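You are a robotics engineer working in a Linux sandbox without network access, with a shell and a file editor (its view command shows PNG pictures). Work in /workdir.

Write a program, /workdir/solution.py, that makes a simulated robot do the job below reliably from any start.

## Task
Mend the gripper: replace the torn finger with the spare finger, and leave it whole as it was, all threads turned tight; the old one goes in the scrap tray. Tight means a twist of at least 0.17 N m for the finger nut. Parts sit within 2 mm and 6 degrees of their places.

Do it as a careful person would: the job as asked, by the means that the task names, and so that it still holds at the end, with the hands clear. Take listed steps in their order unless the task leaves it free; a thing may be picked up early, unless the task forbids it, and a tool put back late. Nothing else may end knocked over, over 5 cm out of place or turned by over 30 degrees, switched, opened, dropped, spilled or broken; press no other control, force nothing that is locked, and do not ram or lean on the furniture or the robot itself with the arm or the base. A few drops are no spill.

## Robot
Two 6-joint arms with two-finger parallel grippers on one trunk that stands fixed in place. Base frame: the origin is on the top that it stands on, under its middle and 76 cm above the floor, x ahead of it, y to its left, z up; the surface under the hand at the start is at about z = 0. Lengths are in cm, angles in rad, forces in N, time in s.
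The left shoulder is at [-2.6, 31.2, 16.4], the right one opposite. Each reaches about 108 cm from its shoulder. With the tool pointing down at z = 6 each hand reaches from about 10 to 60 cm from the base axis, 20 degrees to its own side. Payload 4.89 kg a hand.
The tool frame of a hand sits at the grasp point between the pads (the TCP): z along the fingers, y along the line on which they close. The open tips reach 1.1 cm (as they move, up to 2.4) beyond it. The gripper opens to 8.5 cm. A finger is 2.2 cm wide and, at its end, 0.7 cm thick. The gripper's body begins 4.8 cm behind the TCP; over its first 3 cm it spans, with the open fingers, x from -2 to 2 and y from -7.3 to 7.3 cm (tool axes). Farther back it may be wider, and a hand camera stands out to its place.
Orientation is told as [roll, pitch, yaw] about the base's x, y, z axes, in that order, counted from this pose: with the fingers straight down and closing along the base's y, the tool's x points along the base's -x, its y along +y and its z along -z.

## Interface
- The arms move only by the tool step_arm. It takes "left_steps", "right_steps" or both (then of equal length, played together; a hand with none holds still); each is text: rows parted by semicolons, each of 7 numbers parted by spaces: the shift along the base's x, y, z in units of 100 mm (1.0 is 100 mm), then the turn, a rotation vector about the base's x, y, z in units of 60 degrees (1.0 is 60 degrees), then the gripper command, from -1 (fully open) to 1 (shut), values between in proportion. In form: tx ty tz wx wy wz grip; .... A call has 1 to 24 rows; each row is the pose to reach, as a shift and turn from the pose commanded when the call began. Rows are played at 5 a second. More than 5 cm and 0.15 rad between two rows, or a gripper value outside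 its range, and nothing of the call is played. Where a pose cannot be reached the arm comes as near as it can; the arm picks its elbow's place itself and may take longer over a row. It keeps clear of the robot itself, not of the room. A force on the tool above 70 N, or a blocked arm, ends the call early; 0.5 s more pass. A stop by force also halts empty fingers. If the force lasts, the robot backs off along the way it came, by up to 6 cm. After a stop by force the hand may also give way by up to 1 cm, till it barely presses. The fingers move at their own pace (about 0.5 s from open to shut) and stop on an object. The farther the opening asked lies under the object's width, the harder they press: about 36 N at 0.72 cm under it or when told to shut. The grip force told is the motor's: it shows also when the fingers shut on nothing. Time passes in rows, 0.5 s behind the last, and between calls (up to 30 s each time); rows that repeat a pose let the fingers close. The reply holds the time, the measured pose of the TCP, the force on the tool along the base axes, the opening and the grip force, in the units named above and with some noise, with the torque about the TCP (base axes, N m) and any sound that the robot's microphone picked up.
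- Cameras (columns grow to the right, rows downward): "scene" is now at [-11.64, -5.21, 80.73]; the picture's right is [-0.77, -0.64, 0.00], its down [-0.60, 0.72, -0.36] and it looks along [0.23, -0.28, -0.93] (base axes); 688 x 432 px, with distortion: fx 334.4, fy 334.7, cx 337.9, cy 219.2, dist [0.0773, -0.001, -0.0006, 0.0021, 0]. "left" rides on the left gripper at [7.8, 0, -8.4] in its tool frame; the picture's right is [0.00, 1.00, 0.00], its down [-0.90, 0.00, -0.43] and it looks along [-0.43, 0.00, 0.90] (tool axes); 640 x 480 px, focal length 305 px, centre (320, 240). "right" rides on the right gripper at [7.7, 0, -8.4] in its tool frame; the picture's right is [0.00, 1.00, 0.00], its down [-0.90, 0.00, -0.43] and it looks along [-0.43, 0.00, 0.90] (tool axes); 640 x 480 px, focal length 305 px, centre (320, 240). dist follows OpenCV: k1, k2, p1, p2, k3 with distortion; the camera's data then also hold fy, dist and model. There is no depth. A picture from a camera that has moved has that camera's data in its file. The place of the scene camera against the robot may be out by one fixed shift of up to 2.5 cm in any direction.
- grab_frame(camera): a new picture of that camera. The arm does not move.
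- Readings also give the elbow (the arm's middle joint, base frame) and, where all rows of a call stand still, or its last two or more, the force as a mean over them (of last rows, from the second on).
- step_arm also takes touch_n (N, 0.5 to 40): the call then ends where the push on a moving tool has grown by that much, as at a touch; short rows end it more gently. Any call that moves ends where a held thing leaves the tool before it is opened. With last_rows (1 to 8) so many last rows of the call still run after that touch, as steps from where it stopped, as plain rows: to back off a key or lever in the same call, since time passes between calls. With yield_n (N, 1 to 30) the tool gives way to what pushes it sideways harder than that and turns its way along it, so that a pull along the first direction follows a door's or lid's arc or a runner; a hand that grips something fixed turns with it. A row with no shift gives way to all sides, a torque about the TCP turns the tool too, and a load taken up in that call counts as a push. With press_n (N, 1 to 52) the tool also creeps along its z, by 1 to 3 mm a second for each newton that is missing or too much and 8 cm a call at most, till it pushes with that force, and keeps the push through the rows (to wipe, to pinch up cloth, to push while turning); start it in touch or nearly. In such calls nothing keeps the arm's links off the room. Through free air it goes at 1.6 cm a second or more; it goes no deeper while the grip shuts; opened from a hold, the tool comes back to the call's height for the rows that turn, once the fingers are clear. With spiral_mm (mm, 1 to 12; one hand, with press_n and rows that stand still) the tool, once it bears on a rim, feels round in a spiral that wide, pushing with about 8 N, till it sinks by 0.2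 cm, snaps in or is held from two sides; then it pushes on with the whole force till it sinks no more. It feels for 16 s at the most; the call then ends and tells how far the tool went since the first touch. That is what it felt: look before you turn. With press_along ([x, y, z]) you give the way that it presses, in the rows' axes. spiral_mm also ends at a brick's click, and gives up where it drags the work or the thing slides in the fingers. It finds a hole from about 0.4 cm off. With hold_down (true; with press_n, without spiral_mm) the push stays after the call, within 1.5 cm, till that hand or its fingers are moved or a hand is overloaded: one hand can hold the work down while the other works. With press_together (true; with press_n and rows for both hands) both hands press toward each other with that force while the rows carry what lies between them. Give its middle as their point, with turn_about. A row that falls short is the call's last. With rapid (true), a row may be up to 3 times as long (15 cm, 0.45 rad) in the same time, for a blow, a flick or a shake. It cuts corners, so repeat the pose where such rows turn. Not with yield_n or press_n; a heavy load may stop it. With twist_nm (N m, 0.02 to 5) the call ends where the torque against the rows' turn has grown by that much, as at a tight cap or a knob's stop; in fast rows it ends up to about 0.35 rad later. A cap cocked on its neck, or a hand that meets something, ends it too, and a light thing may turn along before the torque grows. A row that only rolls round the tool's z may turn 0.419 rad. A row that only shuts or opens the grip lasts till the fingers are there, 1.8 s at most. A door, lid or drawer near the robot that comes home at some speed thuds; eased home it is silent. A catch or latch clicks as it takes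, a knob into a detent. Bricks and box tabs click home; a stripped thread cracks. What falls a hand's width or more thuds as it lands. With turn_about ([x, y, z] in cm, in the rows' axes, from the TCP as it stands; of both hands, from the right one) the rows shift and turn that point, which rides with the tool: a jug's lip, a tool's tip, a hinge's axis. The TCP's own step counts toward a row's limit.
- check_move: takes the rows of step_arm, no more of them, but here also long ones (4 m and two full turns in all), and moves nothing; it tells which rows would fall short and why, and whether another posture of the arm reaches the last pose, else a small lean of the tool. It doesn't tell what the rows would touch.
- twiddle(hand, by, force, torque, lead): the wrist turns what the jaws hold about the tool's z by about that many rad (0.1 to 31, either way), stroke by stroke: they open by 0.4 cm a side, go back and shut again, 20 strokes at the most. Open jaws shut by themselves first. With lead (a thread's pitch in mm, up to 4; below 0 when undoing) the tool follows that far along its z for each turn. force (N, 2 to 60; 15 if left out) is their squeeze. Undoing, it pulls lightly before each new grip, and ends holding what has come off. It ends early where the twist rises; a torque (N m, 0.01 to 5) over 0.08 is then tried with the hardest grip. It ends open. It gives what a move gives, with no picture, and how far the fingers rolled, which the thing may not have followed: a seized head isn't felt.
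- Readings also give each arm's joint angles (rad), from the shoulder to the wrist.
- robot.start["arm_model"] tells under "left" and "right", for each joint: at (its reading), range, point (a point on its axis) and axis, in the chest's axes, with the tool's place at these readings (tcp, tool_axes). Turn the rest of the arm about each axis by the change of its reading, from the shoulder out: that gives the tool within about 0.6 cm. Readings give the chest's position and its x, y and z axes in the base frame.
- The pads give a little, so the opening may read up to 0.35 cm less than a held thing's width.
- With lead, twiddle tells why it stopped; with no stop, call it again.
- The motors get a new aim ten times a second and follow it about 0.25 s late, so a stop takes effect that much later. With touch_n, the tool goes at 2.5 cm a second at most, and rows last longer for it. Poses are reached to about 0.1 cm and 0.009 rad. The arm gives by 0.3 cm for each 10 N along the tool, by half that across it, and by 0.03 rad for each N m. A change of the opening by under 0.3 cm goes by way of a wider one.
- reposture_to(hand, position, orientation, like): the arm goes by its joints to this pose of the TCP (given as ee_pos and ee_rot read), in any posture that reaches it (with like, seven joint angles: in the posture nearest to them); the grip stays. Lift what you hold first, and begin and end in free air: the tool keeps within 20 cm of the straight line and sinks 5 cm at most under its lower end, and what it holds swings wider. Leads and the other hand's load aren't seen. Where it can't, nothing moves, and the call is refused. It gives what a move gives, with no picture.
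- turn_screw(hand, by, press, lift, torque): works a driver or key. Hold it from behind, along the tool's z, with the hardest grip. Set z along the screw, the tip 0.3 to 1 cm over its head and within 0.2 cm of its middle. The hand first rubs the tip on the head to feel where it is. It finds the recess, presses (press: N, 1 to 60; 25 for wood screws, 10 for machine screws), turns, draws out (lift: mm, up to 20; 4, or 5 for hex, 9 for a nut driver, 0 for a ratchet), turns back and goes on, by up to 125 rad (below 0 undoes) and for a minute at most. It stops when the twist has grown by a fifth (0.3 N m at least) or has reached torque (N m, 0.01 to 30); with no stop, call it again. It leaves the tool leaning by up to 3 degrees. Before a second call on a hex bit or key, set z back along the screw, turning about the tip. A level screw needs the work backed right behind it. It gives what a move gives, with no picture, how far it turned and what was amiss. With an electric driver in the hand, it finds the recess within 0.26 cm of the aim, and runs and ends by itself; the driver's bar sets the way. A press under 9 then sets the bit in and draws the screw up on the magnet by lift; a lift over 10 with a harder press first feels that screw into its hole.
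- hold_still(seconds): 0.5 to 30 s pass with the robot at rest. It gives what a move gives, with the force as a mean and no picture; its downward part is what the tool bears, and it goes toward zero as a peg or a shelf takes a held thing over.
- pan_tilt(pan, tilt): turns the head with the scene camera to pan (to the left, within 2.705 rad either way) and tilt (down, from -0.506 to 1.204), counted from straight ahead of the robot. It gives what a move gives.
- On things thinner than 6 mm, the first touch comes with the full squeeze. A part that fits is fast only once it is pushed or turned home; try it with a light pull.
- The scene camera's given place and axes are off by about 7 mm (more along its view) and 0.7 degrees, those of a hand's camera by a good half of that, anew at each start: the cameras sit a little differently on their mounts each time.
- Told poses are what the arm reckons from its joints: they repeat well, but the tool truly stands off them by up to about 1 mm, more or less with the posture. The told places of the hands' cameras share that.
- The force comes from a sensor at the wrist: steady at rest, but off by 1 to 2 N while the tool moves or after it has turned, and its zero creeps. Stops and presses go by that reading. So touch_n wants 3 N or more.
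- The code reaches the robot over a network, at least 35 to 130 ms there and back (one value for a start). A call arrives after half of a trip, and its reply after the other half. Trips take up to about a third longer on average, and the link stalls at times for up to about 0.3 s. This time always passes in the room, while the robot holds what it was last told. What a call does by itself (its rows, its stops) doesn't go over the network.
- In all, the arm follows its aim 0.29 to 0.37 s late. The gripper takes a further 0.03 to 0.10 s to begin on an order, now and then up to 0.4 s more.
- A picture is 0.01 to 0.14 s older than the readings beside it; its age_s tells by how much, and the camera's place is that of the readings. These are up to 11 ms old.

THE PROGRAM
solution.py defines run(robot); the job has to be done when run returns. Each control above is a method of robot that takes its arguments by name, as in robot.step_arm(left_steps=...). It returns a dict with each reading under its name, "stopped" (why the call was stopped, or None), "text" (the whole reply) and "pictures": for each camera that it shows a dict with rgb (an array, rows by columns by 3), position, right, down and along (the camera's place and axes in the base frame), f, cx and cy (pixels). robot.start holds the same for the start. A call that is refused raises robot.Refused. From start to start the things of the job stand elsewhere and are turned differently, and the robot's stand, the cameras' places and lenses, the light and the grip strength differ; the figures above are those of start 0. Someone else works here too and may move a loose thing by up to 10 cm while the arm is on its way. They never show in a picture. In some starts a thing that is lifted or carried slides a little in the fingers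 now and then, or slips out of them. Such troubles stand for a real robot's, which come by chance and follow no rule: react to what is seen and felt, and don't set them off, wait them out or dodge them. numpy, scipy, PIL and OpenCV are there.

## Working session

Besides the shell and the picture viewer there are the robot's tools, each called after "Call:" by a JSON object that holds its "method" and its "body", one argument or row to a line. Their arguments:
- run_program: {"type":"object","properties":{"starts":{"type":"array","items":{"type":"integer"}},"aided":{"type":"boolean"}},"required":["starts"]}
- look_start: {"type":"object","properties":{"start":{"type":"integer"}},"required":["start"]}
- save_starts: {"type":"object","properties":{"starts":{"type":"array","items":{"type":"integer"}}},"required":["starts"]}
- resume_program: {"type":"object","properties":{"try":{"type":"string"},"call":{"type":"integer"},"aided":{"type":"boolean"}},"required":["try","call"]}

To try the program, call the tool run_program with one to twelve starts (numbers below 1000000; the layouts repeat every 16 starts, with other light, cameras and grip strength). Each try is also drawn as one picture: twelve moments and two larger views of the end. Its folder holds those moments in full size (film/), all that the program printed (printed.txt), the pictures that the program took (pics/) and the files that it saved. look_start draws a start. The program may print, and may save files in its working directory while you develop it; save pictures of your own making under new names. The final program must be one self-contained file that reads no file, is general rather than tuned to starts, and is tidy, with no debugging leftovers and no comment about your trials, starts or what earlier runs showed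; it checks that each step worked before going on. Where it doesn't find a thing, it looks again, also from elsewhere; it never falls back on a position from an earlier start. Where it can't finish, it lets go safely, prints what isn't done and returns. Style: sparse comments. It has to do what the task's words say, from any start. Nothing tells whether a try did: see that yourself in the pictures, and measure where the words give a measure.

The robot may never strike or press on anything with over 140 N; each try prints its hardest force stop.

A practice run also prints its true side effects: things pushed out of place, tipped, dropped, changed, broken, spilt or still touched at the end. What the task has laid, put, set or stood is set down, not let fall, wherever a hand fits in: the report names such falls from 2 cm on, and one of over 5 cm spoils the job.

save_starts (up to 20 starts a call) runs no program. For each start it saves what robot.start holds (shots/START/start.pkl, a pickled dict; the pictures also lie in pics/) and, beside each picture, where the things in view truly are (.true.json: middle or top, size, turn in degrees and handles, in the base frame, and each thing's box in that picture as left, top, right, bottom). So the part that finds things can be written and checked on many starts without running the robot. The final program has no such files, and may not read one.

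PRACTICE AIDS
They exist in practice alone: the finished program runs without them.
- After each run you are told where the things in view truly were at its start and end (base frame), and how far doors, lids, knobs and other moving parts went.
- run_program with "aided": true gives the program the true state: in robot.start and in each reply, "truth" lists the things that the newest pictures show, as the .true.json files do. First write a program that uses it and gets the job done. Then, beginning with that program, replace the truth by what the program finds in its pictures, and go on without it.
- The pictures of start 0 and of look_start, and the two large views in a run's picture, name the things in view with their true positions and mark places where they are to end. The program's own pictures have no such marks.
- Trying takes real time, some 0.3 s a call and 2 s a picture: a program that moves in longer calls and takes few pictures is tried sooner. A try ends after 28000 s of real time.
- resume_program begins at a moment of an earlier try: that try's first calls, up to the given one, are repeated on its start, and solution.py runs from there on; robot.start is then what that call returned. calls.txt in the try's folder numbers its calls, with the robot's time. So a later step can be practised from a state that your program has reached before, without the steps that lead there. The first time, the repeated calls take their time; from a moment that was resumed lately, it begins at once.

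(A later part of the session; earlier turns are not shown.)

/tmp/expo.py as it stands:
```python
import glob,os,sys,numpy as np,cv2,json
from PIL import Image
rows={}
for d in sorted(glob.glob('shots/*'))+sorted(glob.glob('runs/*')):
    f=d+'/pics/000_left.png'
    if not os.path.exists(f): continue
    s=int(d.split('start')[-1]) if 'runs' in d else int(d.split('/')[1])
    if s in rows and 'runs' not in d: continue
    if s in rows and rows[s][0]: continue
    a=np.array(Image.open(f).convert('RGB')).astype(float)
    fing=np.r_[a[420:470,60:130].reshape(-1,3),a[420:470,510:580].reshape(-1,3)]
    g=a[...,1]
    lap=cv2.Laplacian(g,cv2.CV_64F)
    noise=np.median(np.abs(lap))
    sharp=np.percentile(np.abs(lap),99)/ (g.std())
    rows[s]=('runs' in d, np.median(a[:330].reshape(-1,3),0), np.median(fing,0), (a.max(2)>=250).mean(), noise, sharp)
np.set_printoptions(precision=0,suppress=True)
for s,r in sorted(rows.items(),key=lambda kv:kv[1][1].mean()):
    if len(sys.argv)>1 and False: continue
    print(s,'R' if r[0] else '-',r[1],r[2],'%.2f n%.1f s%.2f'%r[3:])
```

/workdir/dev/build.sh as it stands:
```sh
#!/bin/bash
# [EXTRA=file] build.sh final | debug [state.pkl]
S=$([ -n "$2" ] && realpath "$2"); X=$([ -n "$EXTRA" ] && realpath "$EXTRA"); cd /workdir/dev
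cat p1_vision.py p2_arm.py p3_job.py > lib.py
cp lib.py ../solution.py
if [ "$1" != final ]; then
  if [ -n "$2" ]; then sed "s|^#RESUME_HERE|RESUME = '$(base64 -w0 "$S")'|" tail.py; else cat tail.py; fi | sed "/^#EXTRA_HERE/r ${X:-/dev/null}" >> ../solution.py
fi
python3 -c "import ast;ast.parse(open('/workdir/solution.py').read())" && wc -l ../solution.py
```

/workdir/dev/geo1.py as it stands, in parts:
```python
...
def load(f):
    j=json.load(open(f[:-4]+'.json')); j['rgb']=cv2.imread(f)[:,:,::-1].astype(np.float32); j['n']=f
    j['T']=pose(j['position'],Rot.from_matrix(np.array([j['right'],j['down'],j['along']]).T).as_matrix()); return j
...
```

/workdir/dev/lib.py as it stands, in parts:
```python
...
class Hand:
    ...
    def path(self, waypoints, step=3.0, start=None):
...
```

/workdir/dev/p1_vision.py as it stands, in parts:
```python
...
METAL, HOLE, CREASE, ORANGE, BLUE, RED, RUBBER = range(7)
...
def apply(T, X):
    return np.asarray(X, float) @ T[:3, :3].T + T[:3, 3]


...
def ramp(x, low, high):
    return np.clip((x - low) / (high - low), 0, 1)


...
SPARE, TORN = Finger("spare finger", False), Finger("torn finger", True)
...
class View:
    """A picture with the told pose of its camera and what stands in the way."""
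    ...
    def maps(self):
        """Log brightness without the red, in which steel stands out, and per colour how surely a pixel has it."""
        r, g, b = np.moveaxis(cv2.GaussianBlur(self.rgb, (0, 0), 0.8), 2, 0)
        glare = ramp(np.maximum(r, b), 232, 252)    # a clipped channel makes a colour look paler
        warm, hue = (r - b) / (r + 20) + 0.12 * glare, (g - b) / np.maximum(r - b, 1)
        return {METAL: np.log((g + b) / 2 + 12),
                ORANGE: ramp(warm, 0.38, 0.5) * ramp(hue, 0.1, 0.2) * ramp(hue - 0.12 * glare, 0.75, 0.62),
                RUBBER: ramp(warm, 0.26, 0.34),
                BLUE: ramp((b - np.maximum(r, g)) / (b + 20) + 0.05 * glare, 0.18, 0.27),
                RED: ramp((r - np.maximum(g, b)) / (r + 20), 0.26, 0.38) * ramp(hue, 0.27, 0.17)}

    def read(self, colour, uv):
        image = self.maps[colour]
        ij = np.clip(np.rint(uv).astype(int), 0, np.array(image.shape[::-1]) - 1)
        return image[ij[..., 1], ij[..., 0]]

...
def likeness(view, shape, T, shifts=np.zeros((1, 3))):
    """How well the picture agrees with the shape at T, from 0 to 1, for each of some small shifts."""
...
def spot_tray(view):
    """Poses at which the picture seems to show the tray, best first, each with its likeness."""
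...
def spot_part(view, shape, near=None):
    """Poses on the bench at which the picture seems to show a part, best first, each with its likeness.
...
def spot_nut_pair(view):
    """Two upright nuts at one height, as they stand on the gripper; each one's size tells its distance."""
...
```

Call:
{"method": "save_starts", "body": {
  "starts": [540,541,542,543,544,545,546,547,548,549,550,551,552,553,554,555,556,557,558,559]
}}

```text
shots/540: start.pkl, pics/000_scene.true.json, pics/000_right.true.json, pics/000_left.true.json
shots/541: start.pkl, pics/000_scene.true.json, pics/000_right.true.json, pics/000_left.true.json
shots/542: start.pkl, pics/000_scene.true.json, pics/000_right.true.json, pics/000_left.true.json
shots/543: start.pkl, pics/000_scene.true.json, pics/000_right.true.json, pics/000_left.true.json
shots/544: start.pkl, pics/000_scene.true.json, pics/000_right.true.json, pics/000_left.true.json
shots/545: start.pkl, pics/000_scene.true.json, pics/000_right.true.json, pics/000_left.true.json
shots/546: start.pkl, pics/000_scene.true.json, pics/000_right.true.json, pics/000_left.true.json
shots/547: start.pkl, pics/000_scene.true.json, pics/000_right.true.json, pics/000_left.true.json
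shots/548: start.pkl, pics/000_scene.true.json, pics/000_right.true.json, pics/000_left.true.json
shots/549: start.pkl, pics/000_scene.true.json, pics/000_right.true.json, pics/000_left.true.json
shots/550: start.pkl, pics/000_scene.true.json, pics/000_right.true.json, pics/000_left.true.json
shots/551: start.pkl, pics/000_scene.true.json, pics/000_right.true.json, pics/000_left.true.json
shots/552: start.pkl, pics/000_scene.true.json, pics/000_right.true.json, pics/000_left.true.json
shots/553: start.pkl, pics/000_scene.true.json, pics/000_right.true.json, pics/000_left.true.json
shots/554: start.pkl, pics/000_scene.true.json, pics/000_right.true.json, pics/000_left.true.json
shots/555: start.pkl, pics/000_scene.true.json, pics/000_right.true.json, pics/000_left.true.json
shots/556: start.pkl, pics/000_scene.true.json, pics/000_right.true.json, pics/000_left.true.json
shots/557: start.pkl, pics/000_scene.true.json, pics/000_right.true.json, pics/000_left.true.json
shots/558: start.pkl, pics/000_scene.true.json, pics/000_right.true.json, pics/000_left.true.json
shots/559: start.pkl, pics/000_scene.true.json, pics/000_right.true.json, pics/000_left.true.json
```

Call:
{"method": "save_starts", "body": {
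  "starts": [560,561,562,563,564,565,566,567,568,569,570,571,572,573,574,575,576,577,578,579]
}}

```text
shots/560: start.pkl, pics/000_scene.true.json, pics/000_right.true.json, pics/000_left.true.json
shots/561: start.pkl, pics/000_scene.true.json, pics/000_right.true.json, pics/000_left.true.json
shots/562: start.pkl, pics/000_scene.true.json, pics/000_right.true.json, pics/000_left.true.json
shots/563: start.pkl, pics/000_scene.true.json, pics/000_right.true.json, pics/000_left.true.json
shots/564: start.pkl, pics/000_scene.true.json, pics/000_right.true.json, pics/000_left.true.json
shots/565: start.pkl, pics/000_scene.true.json, pics/000_right.true.json, pics/000_left.true.json
shots/566: start.pkl, pics/000_scene.true.json, pics/000_right.true.json, pics/000_left.true.json
shots/567: start.pkl, pics/000_scene.true.json, pics/000_right.true.json, pics/000_left.true.json
shots/568: start.pkl, pics/000_scene.true.json, pics/000_right.true.json, pics/000_left.true.json
shots/569: start.pkl, pics/000_scene.true.json, pics/000_right.true.json, pics/000_left.true.json
shots/570: start.pkl, pics/000_scene.true.json, pics/000_right.true.json, pics/000_left.true.json
shots/571: start.pkl, pics/000_scene.true.json, pics/000_right.true.json, pics/000_left.true.json
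shots/572: start.pkl, pics/000_scene.true.json, pics/000_right.true.json, pics/000_left.true.json
shots/573: start.pkl, pics/000_scene.true.json, pics/000_right.true.json, pics/000_left.true.json
shots/574: start.pkl, pics/000_scene.true.json, pics/000_right.true.json, pics/000_left.true.json
shots/575: start.pkl, pics/000_scene.true.json, pics/000_right.true.json, pics/000_left.true.json
shots/576: start.pkl, pics/000_scene.true.json, pics/000_right.true.json, pics/000_left.true.json
shots/577: start.pkl, pics/000_scene.true.json, pics/000_right.true.json, pics/000_left.true.json
shots/578: start.pkl, pics/000_scene.true.json, pics/000_right.true.json, pics/000_left.true.json
shots/579: start.pkl, pics/000_scene.true.json, pics/000_right.true.json, pics/000_left.true.json
```

Call:
{"method": "save_starts", "body": {
  "starts": [580,581,582,583,584,585,586,587,588,589,590,591,592,593,594,595,596,597,598,599]
}}

```text
shots/580: start.pkl, pics/000_scene.true.json, pics/000_right.true.json, pics/000_left.true.json
shots/581: start.pkl, pics/000_scene.true.json, pics/000_right.true.json, pics/000_left.true.json
shots/582: start.pkl, pics/000_scene.true.json, pics/000_right.true.json, pics/000_left.true.json
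shots/583: start.pkl, pics/000_scene.true.json, pics/000_right.true.json, pics/000_left.true.json
shots/584: start.pkl, pics/000_scene.true.json, pics/000_right.true.json, pics/000_left.true.json
shots/585: start.pkl, pics/000_scene.true.json, pics/000_right.true.json, pics/000_left.true.json
shots/586: start.pkl, pics/000_scene.true.json, pics/000_right.true.json, pics/000_left.true.json
shots/587: start.pkl, pics/000_scene.true.json, pics/000_right.true.json, pics/000_left.true.json
shots/588: start.pkl, pics/000_scene.true.json, pics/000_right.true.json, pics/000_left.true.json
shots/589: start.pkl, pics/000_scene.true.json, pics/000_right.true.json, pics/000_left.true.json
shots/590: start.pkl, pics/000_scene.true.json, pics/000_right.true.json, pics/000_left.true.json
shots/591: start.pkl, pics/000_scene.true.json, pics/000_right.true.json, pics/000_left.true.json
shots/592: start.pkl, pics/000_scene.true.json, pics/000_right.true.json, pics/000_left.true.json
shots/593: start.pkl, pics/000_scene.true.json, pics/000_right.true.json, pics/000_left.true.json
shots/594: start.pkl, pics/000_scene.true.json, pics/000_right.true.json, pics/000_left.true.json
shots/595: start.pkl, pics/000_scene.true.json, pics/000_right.true.json, pics/000_left.true.json
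shots/596: start.pkl, pics/000_scene.true.json, pics/000_right.true.json, pics/000_left.true.json
shots/597: start.pkl, pics/000_scene.true.json, pics/000_right.true.json, pics/000_left.true.json
shots/598: start.pkl, pics/000_scene.true.json, pics/000_right.true.json, pics/000_left.true.json
shots/599: start.pkl, pics/000_scene.true.json, pics/000_right.true.json, pics/000_left.true.json
```

Call:
{"method": "save_starts", "body": {
  "starts": [600,601,602,603,604,605,606,607,608,609,610,611,612,613,614,615,616,617,618,619]
}}

```text
shots/600: start.pkl, pics/000_scene.true.json, pics/000_right.true.json, pics/000_left.true.json
shots/601: start.pkl, pics/000_scene.true.json, pics/000_right.true.json, pics/000_left.true.json
shots/602: start.pkl, pics/000_scene.true.json, pics/000_right.true.json, pics/000_left.true.json
shots/603: start.pkl, pics/000_scene.true.json, pics/000_right.true.json, pics/000_left.true.json
shots/604: start.pkl, pics/000_scene.true.json, pics/000_right.true.json, pics/000_left.true.json
shots/605: start.pkl, pics/000_scene.true.json, pics/000_right.true.json, pics/000_left.true.json
shots/606: start.pkl, pics/000_scene.true.json, pics/000_right.true.json, pics/000_left.true.json
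shots/607: start.pkl, pics/000_scene.true.json, pics/000_right.true.json, pics/000_left.true.json
shots/608: start.pkl, pics/000_scene.true.json, pics/000_right.true.json, pics/000_left.true.json
shots/609: start.pkl, pics/000_scene.true.json, pics/000_right.true.json, pics/000_left.true.json
shots/610: start.pkl, pics/000_scene.true.json, pics/000_right.true.json, pics/000_left.true.json
shots/611: start.pkl, pics/000_scene.true.json, pics/000_right.true.json, pics/000_left.true.json
shots/612: start.pkl, pics/000_scene.true.json, pics/000_right.true.json, pics/000_left.true.json
shots/613: start.pkl, pics/000_scene.true.json, pics/000_right.true.json, pics/000_left.true.json
shots/614: start.pkl, pics/000_scene.true.json, pics/000_right.true.json, pics/000_left.true.json
shots/615: start.pkl, pics/000_scene.true.json, pics/000_right.true.json, pics/000_left.true.json
shots/616: start.pkl, pics/000_scene.true.json, pics/000_right.true.json, pics/000_left.true.json
shots/617: start.pkl, pics/000_scene.true.json, pics/000_right.true.json, pics/000_left.true.json
shots/618: start.pkl, pics/000_scene.true.json, pics/000_right.true.json, pics/000_left.true.json
shots/619: start.pkl, pics/000_scene.true.json, pics/000_right.true.json, pics/000_left.true.json
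```

```bash
cd /workdir && python3 /tmp/expo.py > /tmp/expo.txt; wc -l /tmp/expo.txt; head -6 /tmp/expo.txt; echo; tail -10 /tmp/expo.txt; echo; python3 - <<'E'
import re
R=[]
for l in open('/tmp/expo.txt'):
    v=re.findall(r'[\d.]+',l); 
    R.append((int(v[0]),' R ' in l,*map(float,v[1:])))
import numpy as np
def show(name,key):
    S=sorted(R,key=key); print(name,[(r[0],'R' if r[1] else '',round(key(r),2)) for r in S[:5]],'...',[(r[0],'R' if r[1] else '',round(key(r),2)) for r in S[-5:]])
show('r/b',lambda r:r[2]/r[4]); show('g/(rb)',lambda r:2*r[3]/(r[2]+r[4])); show('noise',lambda r:r[-2]); show('sharp',lambda r:r[-1])
E
```

```text
192 /tmp/expo.txt
10 - [49. 46. 42.] [58. 58. 64.] 0.00 n2.0 s2.40
605 - [48. 47. 42.] [46. 48. 54.] 0.00 n4.0 s1.30
200 R [51. 46. 40.] [45. 47. 51.] 0.00 n3.0 s0.63
576 - [52. 49. 43.] [52. 49. 47.] 0.00 n2.0 s0.75
508 - [53. 49. 44.] [53. 53. 53.] 0.00 n4.0 s2.56
16 - [48. 49. 50.] [37. 40. 46.] 0.00 n4.0 s2.80

503 - [80. 81. 75.] [52. 56. 63.] 0.07 n3.0 s2.22
618 - [87. 78. 71.] [41. 39. 41.] 0.07 n3.0 s2.39
524 - [89. 81. 69.] [58. 55. 52.] 0.11 n4.0 s2.20
554 - [90. 83. 68.] [85. 88. 94.] 0.10 n3.0 s2.20
311 R [81. 79. 83.] [47. 49. 59.] 0.09 n3.0 s2.14
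5 R [88. 86. 72.] [39. 40. 42.] 0.07 n3.0 s3.18
106 R [94. 82. 72.] [72. 68. 68.] 0.08 n5.0 s1.74
580 - [88. 84. 82.] [51. 49. 51.] 0.12 n6.0 s2.04
561 - [102.  98.  86.] [58. 56. 59.] 0.14 n5.0 s1.56
422 R [120. 105.  88.] [116. 112. 117.] 0.20 n3.0 s1.58

r/b [(518, '', 0.93), (16, '', 0.96), (311, 'R', 0.98), (213, 'R', 0.99), (540, '', 1.0)] ... [(570, '', 1.43), (572, '', 1.44), (112, 'R', 1.47), (539, '', 1.52), (204, 'R', 1.54)]
g/(rb) [(311, 'R', 0.96), (530, '', 0.97), (310, 'R', 0.97), (546, '', 0.97), (112, 'R', 0.98)] ... [(206, 'R', 1.07), (510, '', 1.07), (591, '', 1.07), (5, 'R', 1.07), (593, '', 1.08)]
noise [(10, '', 2.0), (576, '', 2.0), (600, '', 2.0), (0, 'R', 2.0), (579, '', 2.0)] ... [(109, 'R', 6.0), (552, '', 6.0), (9, '', 6.0), (580, '', 6.0), (17, '', 7.0)]
sharp [(200, 'R', 0.63), (112, 'R', 0.64), (521, '', 0.66), (113, 'R', 0.71), (20, '', 0.72)] ... [(207, 'R', 4.16), (522, '', 4.2), (202, 'R', 4.24), (596, '', 4.43), (1, 'R', 6.61)]
```

```bash
cd /workdir && cp dev/p1_vision.py dev/p1_vision.bak31 && cp dev/p3_job.py dev/p3_job.bak31 && cp dev/p2_arm.py dev/p2_arm.bak31 && python3 - <<'E'
p='dev/p1_vision.py'; s=open(p).read()
old=s[s.index("        glare = ramp(np.maximum(r, b), 232, 252)"):s.index("    def read(self, colour, uv):")]
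new='''        glare = ramp(np.maximum(r, b), 232, 252)    # clipping pales a colour, orange to yellow and blue to cyan
        warm, hue = (r - b) / (r + 20) + 0.12 * glare, (g - b) / np.maximum(r - b, 1)
        return {METAL: np.log((g + b) / 2 + 12),
                ORANGE: ramp(warm, 0.38, 0.5) * ramp(hue, 0.1, 0.2) * ramp(hue - 0.38 * glare, 0.75, 0.62),
                RUBBER: ramp(warm, 0.26, 0.34),
                BLUE: ramp((b - np.maximum(r, g) + 0.9 * glare * (g - r)) / (b + 20), 0.18, 0.27),
                RED: ramp((r - np.maximum(g, b)) / (r + 20) + 0.08 * glare, 0.26, 0.38) * ramp(hue, 0.27, 0.17)}

'''
open(p,'w').write(s.replace(old,new))
E
cat dev/p1_vision.py dev/p2_arm.py dev/p3_job.py > dev/lib.py
cat > dev/t_gain.py <<'E'
import sys,json,glob,numpy as np
from PIL import Image
sys.path.insert(0,'/workdir/dev')
import lib, final_v1
def pic(f,gain=1):
    p=json.load(open(f[:-4]+'.json')); p['rgb']=np.clip(np.array(Image.open(f).convert('RGB'))*float(gain),0,255); return p
for run,gains in (('031_start422',(1,1.15,1.3)),('031_start419',(0.5,1,1.7,2.1)),('030_start409',(1,1.5,1.8)),('030_start415',(0.6,1,2,2.4))):
    f=sorted(glob.glob(f'/workdir/runs/{run}/pics/*_left.png'))[1]
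    for gain in gains:
        out=[]
        for L in (final_v1,lib):
            v=L.View(pic(f,gain))
            n=L.spot_nut_pair(v)
            s='nuts '+(' '.join('%.2f'%L.likeness(v,L.NUT,T)[0] for T in n) if n else '-- --    ')
            t=L.spot_tray(v); s+=' tray %.2f'%(t[0][0] if t else 0)
            sp=L.spot_part(v,L.SPARE)
            seen=[]
            for sc,T in sp:
                m=L.apply(T,L.SPARE.middle)[:2]
                if all(np.linalg.norm(m-q)>3 for _,q in seen): seen.append((sc,m))
            s+=' spare '+' '.join('%.2f@%d,%d'%(sc,*m) for sc,m in seen[:3])
            out.append(s)
        print(run,gain,'\n   old',out[0],'\n   new',out[1],flush=True)
E
timeout 560 python3 dev/t_gain.py
```

```text
031_start422 1 
   old nuts -- --     tray 0.96 spare 0.58@13,-21 0.46@14,-10 0.42@49,0 
   new nuts 0.90 0.90 tray 0.97 spare 0.86@13,-21 0.52@25,-29 0.48@13,-5
031_start422 1.15 
   old nuts -- --     tray 0.86 spare 0.56@13,-21 0.47@15,-11 0.45@36,14 
   new nuts 0.76 0.90 tray 0.95 spare 0.82@13,-21 0.48@13,-10 0.47@13,-5
031_start422 1.3 
   old nuts -- --     tray 0.83 spare 0.59@13,-21 0.47@15,-11 0.44@36,14 
   new nuts -- --     tray 0.88 spare 0.70@13,-21 0.44@13,-10 0.44@36,14
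031_start419 0.5 
   old nuts 1.00 0.97 tray 0.98 spare 0.89@11,-25 0.51@13,-6 0.51@49,0 
   new nuts 1.00 0.97 tray 0.98 spare 0.89@11,-25 0.51@13,-6 0.51@49,0
031_start419 1 
   old nuts 0.97 0.88 tray 0.96 spare 0.88@11,-25 0.51@13,-6 0.49@49,0 
   new nuts 0.97 0.88 tray 0.96 spare 0.88@11,-25 0.51@13,-6 0.49@49,0
031_start419 1.7 
   old nuts -- --     tray 0.89 spare 0.57@11,-25 0.53@11,-12 0.48@13,-15 
   new nuts 0.95 1.00 tray 0.89 spare 0.77@11,-25 0.53@13,-6 0.48@13,-15
031_start419 2.1 
   old nuts -- --     tray 0.89 spare 0.57@11,-25 0.52@12,-11 0.49@13,-15 
   new nuts 0.79 0.91 tray 0.89 spare 0.76@11,-25 0.52@12,-11 0.49@13,-15
030_start409 1 
   old nuts 0.94 0.99 tray 0.82 spare 0.81@10,-23 0.53@14,-6 0.51@49,0 
   new nuts 0.94 0.99 tray 0.82 spare 0.81@10,-23 0.53@14,-6 0.51@49,0
030_start409 1.5 
   old nuts -- --     tray 0.99 spare 0.66@11,-23 0.49@44,-18 0.47@14,-15 
   new nuts 0.95 0.80 tray 0.99 spare 0.72@11,-23 0.49@44,-18 0.47@14,-15
030_start409 1.8 
   old nuts -- --     tray 0.97 spare 0.65@11,-23 0.46@26,-14 0.45@14,-12 
   new nuts -- --     tray 0.99 spare 0.65@11,-23 0.47@15,-12 0.46@26,-14
030_start415 0.6 
   old nuts 0.94 0.88 tray 0.99 spare 0.54@13,-6 0.48@22,-48 0.47@49,-1 
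   new nuts 0.94 0.88 tray 0.99 spare 0.54@13,-6 0.48@22,-48 0.47@49,-1
030_start415 1 
   old nuts 0.89 0.82 tray 0.96 spare 0.53@13,-6 0.51@49,0 0.45@23,-4 
   new nuts 0.89 0.82 tray 0.96 spare 0.53@13,-6 0.51@49,0 0.45@23,-4
030_start415 2 
   old nuts -- --     tray 0.91 spare 0.47@22,-48 0.46@43,-20 0.46@15,-12 
   new nuts 0.85 0.90 tray 0.99 spare 0.54@13,-11 0.48@13,-6 0.47@22,-48
030_start415 2.4 
   old nuts -- --     tray 0.80 spare 0.51@34,11 0.51@22,-48 0.45@43,-20 
   new nuts -- --     tray 0.87 spare 0.51@34,11 0.51@22,-48 0.45@12,-12
```

```bash
cd /workdir && cat dev/tail.py | head -90; cat dev/logs.py | head -20; dev/build.sh debug
```

```text
# ================================================================ practice only
import sys, time, pickle, traceback, base64
np.set_printoptions(precision=3, suppress=True, linewidth=200)
_N = [0]; _SEEN = set(); _TRUTH = {}
def _d(T): return f"{T[:3,3]} yaw {np.degrees(np.arctan2(T[1,0],T[0,0])):.1f} lean {np.degrees(lean(T)):.1f}"
def _h(H): return f"{H[:3,3]} pitch {np.degrees(np.arctan2(H[0,2],-H[2,2])):.1f}"
class _Robot:
    def __init__(s, r): s.r, s.start, s.Refused = r, r.start, r.Refused
    def __getattr__(s, name):
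        def call(**k):
            r = getattr(s.r, name)(**k); _N[0] += 1
            if name == 'grab_frame':
                t = [t for t in r.get('truth', []) if t['name'] in ('finger nut', 'torn finger', 'spare finger', 'scrap tray')]
                _TRUTH.update({x['name'].split()[x['name'][0]=='f']: x for x in t})
                t = [f"{x['name'].split()[x['name'][0]=='f']} {x['centre']} {x.get('yaw')} {x.get('tilt')}" for x in t]
                print(f"[{_N[0]}] pic", '; '.join(x for x in t if x not in _SEEN)); _SEEN.update(t)
            elif name == 'check_move':
                if 'every row' not in r['text']: print(f"[{_N[0]}] check:", r['text'][27:170].replace('\n', ' '))
            else:
                side = 'right' if 'right_steps' in k else 'left'
                extra = {a: b for a, b in k.items() if not a.endswith('steps')}
                print(f"[{_N[0]}] {r['time']} {name[:4]} {side[0]} {r[side+'_ee_pos']} {r[side+'_ee_rot']} gap {r[side+'_finger_gap']} F {r.get(side+'_mean force', r[side+'_wrist_force'])} M {r[side+'_moment']}", *extra.values(), (r['stopped'] or '').replace('the force on the tool changed by as much as was asked', 'TOUCH').split(';')[0], r.get('sound', ''))
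            return r
        return call
def _trace(owner, name, show=None):
    f = getattr(owner, name) if owner else globals()[name]
    def g(*a, **k):
        t = time.process_time()
        if show is None: print(f"== {name}", *[x.name for x in a if isinstance(x, Shape)])
        try: r = f(*a, **k)
        except Failure as e:
            print(f"!! {name}: {type(e).__name__} {e}"); raise
        if show: print(f"   {name} ({time.process_time()-t:.1f}s):", show(r, *a))
        return r
    setattr(owner, name, g) if owner else globals().__setitem__(name, g)
_STEPS = ('remove_nut', 'scrap_torn_finger', 'fit_spare', 'screw_nut_on', 'tighten_other_nut')
def _state(job):
    names = {NUT: 'NUT', TRAY: 'TRAY', SPARE: 'SPARE', TORN: 'TORN', None: None}
    d = {k: v for k, v in vars(job).items() if k not in ('hand', 'other', 'body', 'bench', 'places', 'load', 'posts')}
    d.update(places={names[s]: T for s, T in job.places.items()}, load=names[job.load], fallen=names[job.fallen], bare=np.packbits(job.bench.bare), hand={k: getattr(job.hand, k) for k in ('opening', 'holding', 'aim', 'samples')}, n=_N[0])
    pickle.dump(d, open(f'state_{_N[0]}.pkl', 'wb')); print('   state', _N[0])
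for _n in _STEPS:
    def _w(f):
        def g(job): _state(job); return f(job)
        return g
    setattr(Job, _n, _w(getattr(Job, _n)))
for _n in _STEPS + ('fetch', 'find', 'grip', 'set_down', 'travel', 'pick_up', 'hover', 'recover', 'drag', 'unscrew', 'start_thread', 'put_down', 'clear_carriage'):
    _trace(Job, _n, False if _n == 'travel' else None)
_trace(Job, 'survey', lambda r, j: f"seat {_d(j.seat)} offset {j.offset[:3,3]} {rotvec(j.offset[:3,:3])}")
_trace(Job, 'check_load', lambda r, j: f"{r} in hand {_h(j.in_hand)} -> {_d(j.hand.tool @ j.in_hand)}")
_trace(Job, 'line_up', lambda r, j, T: f"miss {(j.hand.tool @ j.in_hand - T)[:3,3]} aim {(j.hand.aim @ j.in_hand - T)[:3,3]}")
_trace(None, 'spot_in_hand', lambda r, v, s, g, e: f"{_h(r[1])} merit {r[0]:.2f} guess {_h(g)}")
_trace(Job, 'spot_on_stud', lambda r, j, s: r if r is None else _d(r))
_trace(Job, 'scrapped', lambda r, j: r)
_trace(Job, 'inspect', lambda r, j, s, p: r[1] is not None and _list([r], s))
_list = lambda r, s: f"{s.name} " + ' | '.join(f"{q:.2f} {apply(T, s.middle)} {np.degrees(np.arctan2(T[1,0],T[0,0])):.0f} {np.degrees(lean(T)):.0f}" for q, T in r[:3])
_trace(None, 'spot_part', lambda r, v, s, *a: _list(r, s))
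_trace(None, 'spot_tray', lambda r, v: _list(r, TRAY))
_tw = Hand.twist_against; _TW = []
def _twist(h, a): _TW.append(_tw(h, a)); return _TW[-1]
Hand.twist_against = _twist
_ti = Job.tighten
def _tighten(j):
    _TW.clear(); r = _ti(j); print('# ' if r else '##', r, len(_TW) - 4, *[f"{100*(x - np.mean(_TW[:4])):.0f}" for x in _TW[4:][-3:]]); return r
Job.tighten = _tighten
_refit = refit
def refit(view, shape, *a):
    r = _refit(view, shape, *a)
    if sys._getframe(1).f_code.co_name != '<genexpr>' and sys._getframe(1).f_locals.get('self').__class__ is Job: print('   refit', _list([r], shape))
    return r
_fit = fit
def fit(views, things, *a, **k):
    r = _fit(views, things, *a, **k)
    if sys._getframe(1).f_locals.get('self').__class__ is Job: print('   fit', things[0][0].name, [_d(T) for T in r[0]], f"{r[1]:.2f}")
    return r
RESUME = None
#RESUME_HERE
if RESUME:
    def _work(job):
        d = pickle.loads(base64.b64decode(RESUME)); G = globals()
        _N[0] = d.pop('n'); vars(job.hand).update(d.pop('hand')); bare = d.pop('bare')
        d['places'] = {G[k]: T for k, T in d['places'].items()}; d['load'] = G.get(d['load']); d['fallen'] = G.get(d.get('fallen'))
        vars(job).update(d); sound = job.sound
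        job.body = [(gripper_body(np.linalg.norm(sound[:2, 3] - job.centre[:2])), pose(job.centre, sound[:3, :3])), (SPARE.solid, sound), (NUT.solid, shifted(sound, Finger.FOOT * EZ))]
        job.bench = Bench(job.centre); job.bench.bare = np.unpackbits(bare)[:len(job.bench.bare)].astype(bool)
        for n in (_STEPS + ('scrap_torn_finger',))[-len(job.todo):]:
            job.insist(getattr(job, n)); job.todo.pop(0)
        job.hand.go(raised(job.hand.aim, 23))
from off import *
import re,glob
def frames(run):
    """(file, truth so far, gap, following lines) per picture"""
    L=open(run+'/log.txt').read().splitlines(); fs=sorted(glob.glob(run+'/pics/*_left.png'))[1:]
    o=re.search(r"offset \[(.*?)\] \[(.*?)\]",'\n'.join(L))
    off=pose(np.array(o[1].split(),float),turn(np.array(o[2].split(),float))) if o else np.eye(4)
    truth={}; gap=8.5; out=[]; k=0
    for i,l in enumerate(L):
        if m:=re.search(r' l \[.*gap ([\d.]+)',l): gap=float(m[1])
        if re.match(r'\[\d+\] pic',l):
            for m in re.finditer(r'(\w+) \[(.*?)\] (\S+) (\d+)',l[6:]): truth[m[1]]=(np.array(m[2].split(','),float),float(m[3]),int(m[4]))
            j=i+1
            while j<len(L) and not L[j].startswith('['): j+=1
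            if k<len(fs): out.append(dict(f=fs[k],truth=dict(truth),gap=gap,lines=L[i+1:j],off=off,n=l.split()[0]))
            k+=1
    return out
1753 ../solution.py
```

Call:
{"method": "run_program", "body": {
  "starts": [422,561,580,518,539,605]
}}

```text
start 422: the program ran to its end; ended at 677 s after 248 calls; force stops 0; side effects: none; picture: runs/038_start422/film.png
truly, at the start (base frame, cm): gripper finger middle [14.0, -7.0, 9.0], turned 90.0 degrees; spare finger middle [13.1, -22.4, 2.4], turned -172.0 degrees; finger nut middle [14.0, -4.9, 9.0], turned -90.0 degrees; finger nut middle [14.0, -17.1, 9.0], turned -90.0 degrees; torn finger middle [14.0, -15.1, 9.0], turned -90.0 degrees; scrap top [12.8, 7.5, 0.4], turned -90.0 degrees; yellow jar lid middle [51.2, 0.6, 8.5], turned -90.0 degrees; washer jar middle [51.2, 0.6, 4.8], turned -90.0 degrees; steel washer middle [51.1, 0.5, 1.5], turned -30.0 degrees; coupler pack middle [58.3, -5.4, 2.0], turned -124.0 degrees; pen pot middle [55.0, -17.0, 4.9], turned -90.0 degrees; sticky note pad middle [41.0, 6.1, 0.9], turned -70.0 degrees; parts bag middle [65.6, -9.9, 5.6]; yellow pencil middle [46.4, 7.4, 0.4], turned -92.0 degrees; aa battery middle [45.0, -14.8, 0.7], turned 0.0 degrees; parts carton middle [65.2, -3.4, 4.6], turned -124.0 degrees
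truly, at the end (base frame, cm): gripper finger middle [14.0, -7.0, 9.0], turned 90.0 degrees; spare finger middle [14.0, -15.0, 9.0], turned -90.0 degrees; finger nut middle [14.0, -4.9, 9.0], turned -108.0 degrees; finger nut middle [14.0, -17.1, 9.0], turned 48.0 degrees; torn finger middle [11.9, 8.6, 2.8], turned -91.0 degrees; scrap top [12.8, 7.5, 0.4], turned -90.0 degrees; scrap tray middle [12.8, 7.5, 1.4], turned -90.0 degrees; eraser middle [25.0, -2.0, 0.6], turned -110.0 degrees; marker pen middle [26.0, -15.0, 0.9], turned -78.0 degrees; small screwdriver middle [36.3, 10.6, 0.7], turned -53.0 degrees; sticky note pad middle [41.0, 6.1, 0.9], turned -70.0 degrees; yellow jar lid middle [51.2, 0.6, 8.5], turned -90.0 degrees; washer jar middle [51.2, 0.6, 4.8], turned -90.0 degrees; aa battery middle [45.0, -14.8, 0.7], turned 0.0 degrees; sponge middle [27.0, -32.0, 1.6]; steel washer middle [51.1, 0.5, 1.5], turned -30.0 degrees
truly, parts that move: preheater dial turns from 0 (shut) to 180 (open) degrees: 0 at the start, 0 to 0 on the way, 0 at the end
0 drops 248 calls
!! hover: Slipped the part slipped out of the fingers
!! hover: Slipped the part slipped out of the fingers
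!! hover: Slipped the part slipped out of the fingers
!! hover: Slipped the part slipped out of the fingers

start 561: the program ran to its end; ended at 588 s after 169 calls; force stops 0; side effects: none; picture: runs/038_start561/film.png
truly, at the start (base frame, cm): gripper finger middle [14.0, -7.0, 9.0], turned 90.0 degrees; spare finger middle [12.9, -27.4, 2.4], turned 162.0 degrees; finger nut middle [14.0, -4.9, 9.0], turned -90.0 degrees; finger nut middle [14.0, -17.1, 9.0], turned -90.0 degrees; torn finger middle [14.0, -15.1, 9.0], turned -90.0 degrees; scrap top [12.8, 7.5, 0.4], turned -90.0 degrees; yellow jar lid middle [51.2, 0.6, 8.5], turned -90.0 degrees; washer jar middle [51.2, 0.6, 4.8], turned -90.0 degrees; flux remover bottle middle [28.0, -48.0, 11.2], turned 110.0 degrees; preheater dial middle [47.3, -45.5, 2.7], turned to 0.0 degrees (shut 0.0, open 180.0); sticky note pad middle [41.0, 6.1, 0.9], turned -70.0 degrees; steel washer middle [51.1, 0.5, 1.5], turned -30.0 degrees; yellow pencil middle [46.4, 7.4, 0.4], turned -92.0 degrees; driver bit middle [42.9, 10.1, 0.3], turned -88.0 degrees; small screwdriver middle [36.3, 10.6, 0.7], turned -53.0 degrees; eraser middle [25.0, -2.0, 0.6], turned -110.0 degrees
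truly, at the end (base frame, cm): gripper finger middle [14.0, -7.0, 9.0], turned 90.0 degrees; spare finger middle [14.0, -15.1, 9.0], turned -90.0 degrees; finger nut middle [14.0, -4.9, 9.0], turned -109.0 degrees; finger nut middle [14.0, -17.1, 9.0], turned 34.0 degrees; torn finger middle [12.7, 7.4, 2.8], turned -90.0 degrees; scrap top [12.8, 7.5, 0.4], turned -90.0 degrees; scrap tray middle [12.8, 7.5, 1.4], turned -90.0 degrees; eraser middle [25.0, -2.0, 0.6], turned -110.0 degrees; marker pen middle [26.0, -15.0, 0.9], turned -78.0 degrees; small screwdriver middle [36.3, 10.6, 0.7], turned -53.0 degrees; yellow jar lid middle [51.2, 0.6, 8.5], turned -90.0 degrees; washer jar middle [51.2, 0.6, 4.8], turned -90.0 degrees; aa battery middle [45.0, -14.8, 0.7], turned 0.0 degrees; sponge middle [27.0, -32.0, 1.6]; steel washer middle [51.1, 0.5, 1.5], turned -30.0 degrees
truly, parts that move: preheater dial turns from 0 (shut) to 180 (open) degrees: 0 at the start, 0 to 0 on the way, 0 at the end
0 drops 169 calls

start 580: the program ran to its end; ended at 618 s after 207 calls; force stops 0; side effects: none; picture: runs/038_start580/film.png
truly, at the start (base frame, cm): gripper finger middle [14.0, -11.9, 9.0], turned 90.0 degrees; spare finger middle [18.3, -30.9, 2.4], turned -151.0 degrees; finger nut middle [14.0, -9.9, 9.0], turned -90.0 degrees; finger nut middle [14.0, -22.1, 9.0], turned -90.0 degrees; torn finger middle [14.0, -20.1, 9.0], turned -90.0 degrees; scrap top [12.8, 2.5, 0.4], turned -90.0 degrees; yellow jar lid middle [51.2, -4.4, 8.5], turned -90.0 degrees; washer jar middle [51.2, -4.4, 4.8], turned -90.0 degrees; flux remover bottle middle [28.0, -53.0, 11.2], turned 110.0 degrees; preheater dial middle [47.3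, -50.5, 2.7], turned to 0.0 degrees (shut 0.0, open 180.0); parts carton middle [65.2, -8.4, 4.6], turned -124.0 degrees; belt pack middle [64.1, -1.7, 2.0], turned -123.0 degrees; steel washer middle [51.1, -4.5, 1.5], turned -30.0 degrees; parts bag middle [69.3, -5.7, 4.2]; parts bag middle [65.6, -14.8, 5.6]; coupler pack middle [58.3, -10.4, 2.0], turned -124.0 degrees
truly, at the end (base frame, cm): gripper finger middle [14.0, -11.9, 9.0], turned 90.0 degrees; spare finger middle [14.0, -20.1, 9.0], turned -90.0 degrees; finger nut middle [14.0, -9.9, 9.0], turned -114.0 degrees; finger nut middle [14.0, -22.1, 9.0], turned 83.0 degrees; torn finger middle [12.8, 2.4, 2.8], turned -90.0 degrees; scrap top [12.8, 2.5, 0.4], turned -90.0 degrees; scrap tray middle [12.8, 2.5, 1.4], turned -90.0 degrees; eraser middle [25.0, -7.0, 0.6], turned -110.0 degrees; marker pen middle [26.0, -20.0, 0.9], turned -78.0 degrees; small screwdriver middle [36.3, 5.6, 0.7], turned -53.0 degrees; yellow jar lid middle [51.2, -4.4, 8.5], turned -90.0 degrees; aa battery middle [45.0, -19.8, 0.7], turned 0.0 degrees; sponge middle [27.0, -37.0, 1.6]
truly, parts that move: preheater dial turns from 0 (shut) to 180 (open) degrees: 0 at the start, 0 to 0 on the way, 0 at the end
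0 drops 207 calls
!! scrap_torn_finger: Slipped the part slipped out of the fingers
!! start_thread: Blocked the nut does not take the thread

start 518: the program ran to its end; ended at 597 s after 178 calls; force stops 0; side effects: none; picture: runs/038_start518/film.png
truly, at the start (base frame, cm): gripper finger middle [14.0, -6.9, 9.0], turned 90.0 degrees; spare finger middle [13.1, -22.4, 2.4], turned -172.0 degrees; finger nut middle [14.0, -4.9, 9.0], turned -90.0 degrees; finger nut middle [14.0, -17.1, 9.0], turned -90.0 degrees; torn finger middle [14.0, -15.1, 9.0], turned -90.0 degrees; scrap top [12.8, 7.5, 0.4], turned -90.0 degrees; flux remover bottle middle [28.0, -48.0, 11.2], turned 110.0 degrees; yellow jar lid middle [51.2, 0.6, 8.5], turned -90.0 degrees; preheater dial middle [47.3, -45.5, 2.7], turned to 0.0 degrees (shut 0.0, open 180.0); washer jar middle [51.2, 0.6, 4.8], turned -90.0 degrees; circuit board middle [39.0, -40.0, 0.7], turned -94.0 degrees; aa battery middle [45.0, -14.8, 0.7], turned 0.0 degrees; pen pot middle [55.0, -17.0, 4.9], turned -90.0 degrees; aa battery middle [44.6, -18.2, 0.7], turned 5.0 degrees; sticky note pad middle [41.0, 6.1, 0.9], turned -70.0 degrees; steel washer middle [51.1, 0.5, 1.5], turned -30.0 degrees
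truly, at the end (base frame, cm): gripper finger middle [14.0, -6.9, 9.0], turned 90.0 degrees; spare finger middle [14.0, -15.1, 9.0], turned -90.0 degrees; finger nut middle [14.0, -4.9, 9.0], turned -107.0 degrees; finger nut middle [14.0, -17.1, 9.0], turned 35.0 degrees; torn finger middle [12.7, 7.5, 2.8], turned -90.0 degrees; scrap top [12.8, 7.5, 0.4], turned -90.0 degrees; scrap tray middle [12.8, 7.5, 1.4], turned -90.0 degrees; eraser middle [25.0, -2.0, 0.6], turned -110.0 degrees; marker pen middle [26.0, -15.0, 0.9], turned -78.0 degrees; small screwdriver middle [36.3, 10.6, 0.7], turned -53.0 degrees; sticky note pad middle [41.0, 6.1, 0.9], turned -70.0 degrees; yellow jar lid middle [51.2, 0.6, 8.5], turned -90.0 degrees; washer jar middle [51.2, 0.6, 4.8], turned -90.0 degrees; aa battery middle [45.0, -14.8, 0.7], turned 0.0 degrees; sponge middle [27.0, -32.0, 1.6]; steel washer middle [51.1, 0.5, 1.5], turned -30.0 degrees
truly, parts that move: preheater dial turns from 0 (shut) to 180 (open) degrees: 0 at the start, 0 to 0 on the way, 0 at the end
0 drops 178 calls

start 539: the program ran to its end; ended at 3509 s after 884 calls; force stops 0; side effects: none; picture: runs/038_start539/film.png
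truly, at the start (base frame, cm): gripper finger middle [14.0, -12.0, 9.0], turned 90.0 degrees; spare finger middle [7.8, -23.3, 2.4], turned -90.0 degrees; finger nut middle [14.0, -9.9, 9.0], turned -90.0 degrees; finger nut middle [14.0, -22.1, 9.0], turned -90.0 degrees; torn finger middle [14.0, -20.1, 9.0], turned -90.0 degrees; scrap top [12.8, 2.5, 0.4], turned -90.0 degrees; yellow jar lid middle [51.1, -4.4, 8.5], turned -90.0 degrees; washer jar middle [51.1, -4.4, 4.8], turned -90.0 degrees; steel washer middle [51.1, -4.5, 1.5], turned -30.0 degrees; steel washer middle [51.1, -4.4, 1.2], turned -50.0 degrees; steel washer middle [51.1, -4.5, 0.9], turned -70.0 degrees; steel washer middle [51.1, -4.4, 0.6], turned -90.0 degrees; coupler pack middle [58.3, -10.4, 2.0], turned -124.0 degrees; pen pot middle [55.0, -22.0, 4.9], turned -90.0 degrees; sticky note pad middle [41.0, 1.1, 0.9], turned -70.0 degrees; aa battery middle [45.0, -19.8, 0.7], turned 0.0 degrees
truly, at the end (base frame, cm): gripper finger middle [14.0, -12.0, 9.0], turned 90.0 degrees; spare finger middle [14.0, -20.1, 9.0], turned -90.0 degrees; finger nut middle [14.0, -9.9, 9.0], turned -110.0 degrees; finger nut middle [14.0, -22.1, 9.0], turned 53.0 degrees; torn finger middle [12.6, 2.5, 2.8], turned -90.0 degrees; scrap top [12.8, 2.5, 0.4], turned -90.0 degrees; scrap tray middle [12.8, 2.5, 1.4], turned -90.0 degrees; eraser middle [25.0, -7.0, 0.6], turned -110.0 degrees; marker pen middle [26.0, -20.0, 0.9], turned -78.0 degrees; small screwdriver middle [36.3, 5.6, 0.7], turned -53.0 degrees; yellow jar lid middle [51.1, -4.4, 8.5], turned -90.0 degrees; washer jar middle [51.1, -4.4, 4.8], turned -90.0 degrees; aa battery middle [45.0, -19.8, 0.7], turned 0.0 degrees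; sponge middle [27.0, -37.0, 1.6]
truly, parts that move: charger plus contact slides from 0 (shut) to 2 (open) mm: -0 at the start, -0 to -0 on the way, -0 at the end; preheater dial turns from 0 (shut) to 180 (open) degrees: 0 at the start, 0 to 0 on the way, 0 at the end; charger minus contact slides from 0 (shut) to 2 (open) mm: -0 at the start, -0 to -0 on the way, -0 at the end
0 drops 884 calls
!! find: Failure the spare finger was not found
!! find: Failure the spare finger was not found

start 605: the program ran to its end; ended at 602 s after 191 calls; force stops 0; side effects: none; picture: runs/038_start605/film.png
truly, at the start (base frame, cm): gripper finger middle [14.0, -6.9, 9.0], turned 90.0 degrees; spare finger middle [5.6, -9.0, 2.4], turned 153.0 degrees; finger nut middle [14.0, -4.9, 9.0], turned -90.0 degrees; finger nut middle [14.0, -17.1, 9.0], turned -90.0 degrees; torn finger middle [14.0, -15.1, 9.0], turned -90.0 degrees; scrap top [13.9, 3.2, 0.4], turned -96.0 degrees; flux remover bottle trigger middle [29.0, -50.9, 18.0], turned to -0.0 degrees (shut 0.0, open 20.0); yellow jar lid middle [51.2, 0.6, 8.5], turned -90.0 degrees; flux remover bottle middle [28.0, -48.0, 11.2], turned 110.0 degrees; preheater dial middle [47.3, -45.5, 2.7], turned to 0.0 degrees (shut 0.0, open 180.0); washer jar middle [51.2, 0.6, 4.8], turned -90.0 degrees; sticky note pad middle [41.0, 6.1, 0.9], turned -70.0 degrees; circuit board middle [39.0, -40.0, 0.7], turned -94.0 degrees; steel washer middle [51.1, 0.5, 1.5], turned -30.0 degrees; yellow pencil middle [46.4, 7.4, 0.4], turned -92.0 degrees; aa battery middle [45.0, -14.8, 0.7], turned 0.0 degrees
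truly, at the end (base frame, cm): gripper finger middle [14.0, -6.9, 9.0], turned 90.0 degrees; spare finger middle [14.0, -15.0, 9.0], turned -90.0 degrees; finger nut middle [14.0, -4.9, 9.0], turned -110.0 degrees; finger nut middle [14.0, -17.1, 9.0], turned 62.0 degrees; torn finger middle [13.9, 3.2, 2.8], turned -90.0 degrees; scrap top [13.9, 3.2, 0.4], turned -96.0 degrees; scrap tray middle [13.9, 3.2, 1.4], turned -96.0 degrees; eraser middle [25.0, -2.0, 0.6], turned -110.0 degrees; marker pen middle [26.0, -15.0, 0.9], turned -78.0 degrees; small screwdriver middle [36.3, 10.6, 0.7], turned -53.0 degrees; sponge middle [27.0, -32.0, 1.6]; aa battery middle [45.0, -14.8, 0.7], turned 0.0 degrees; aa battery middle [44.6, -18.2, 0.7], turned 5.0 degrees; aa battery middle [44.3, -21.2, 0.7], turned 10.0 degrees
truly, parts that move: flux remover bottle trigger turns from 0 (shut) to 20 (open) degrees: -0 at the start, -0 to -0 on the way, -0 at the end; preheater dial turns from 0 (shut) to 180 (open) degrees: 0 at the start, 0 to 0 on the way, 0 at the end
0 drops 191 calls
!! start_thread: Blocked the nut does not take the thread
```

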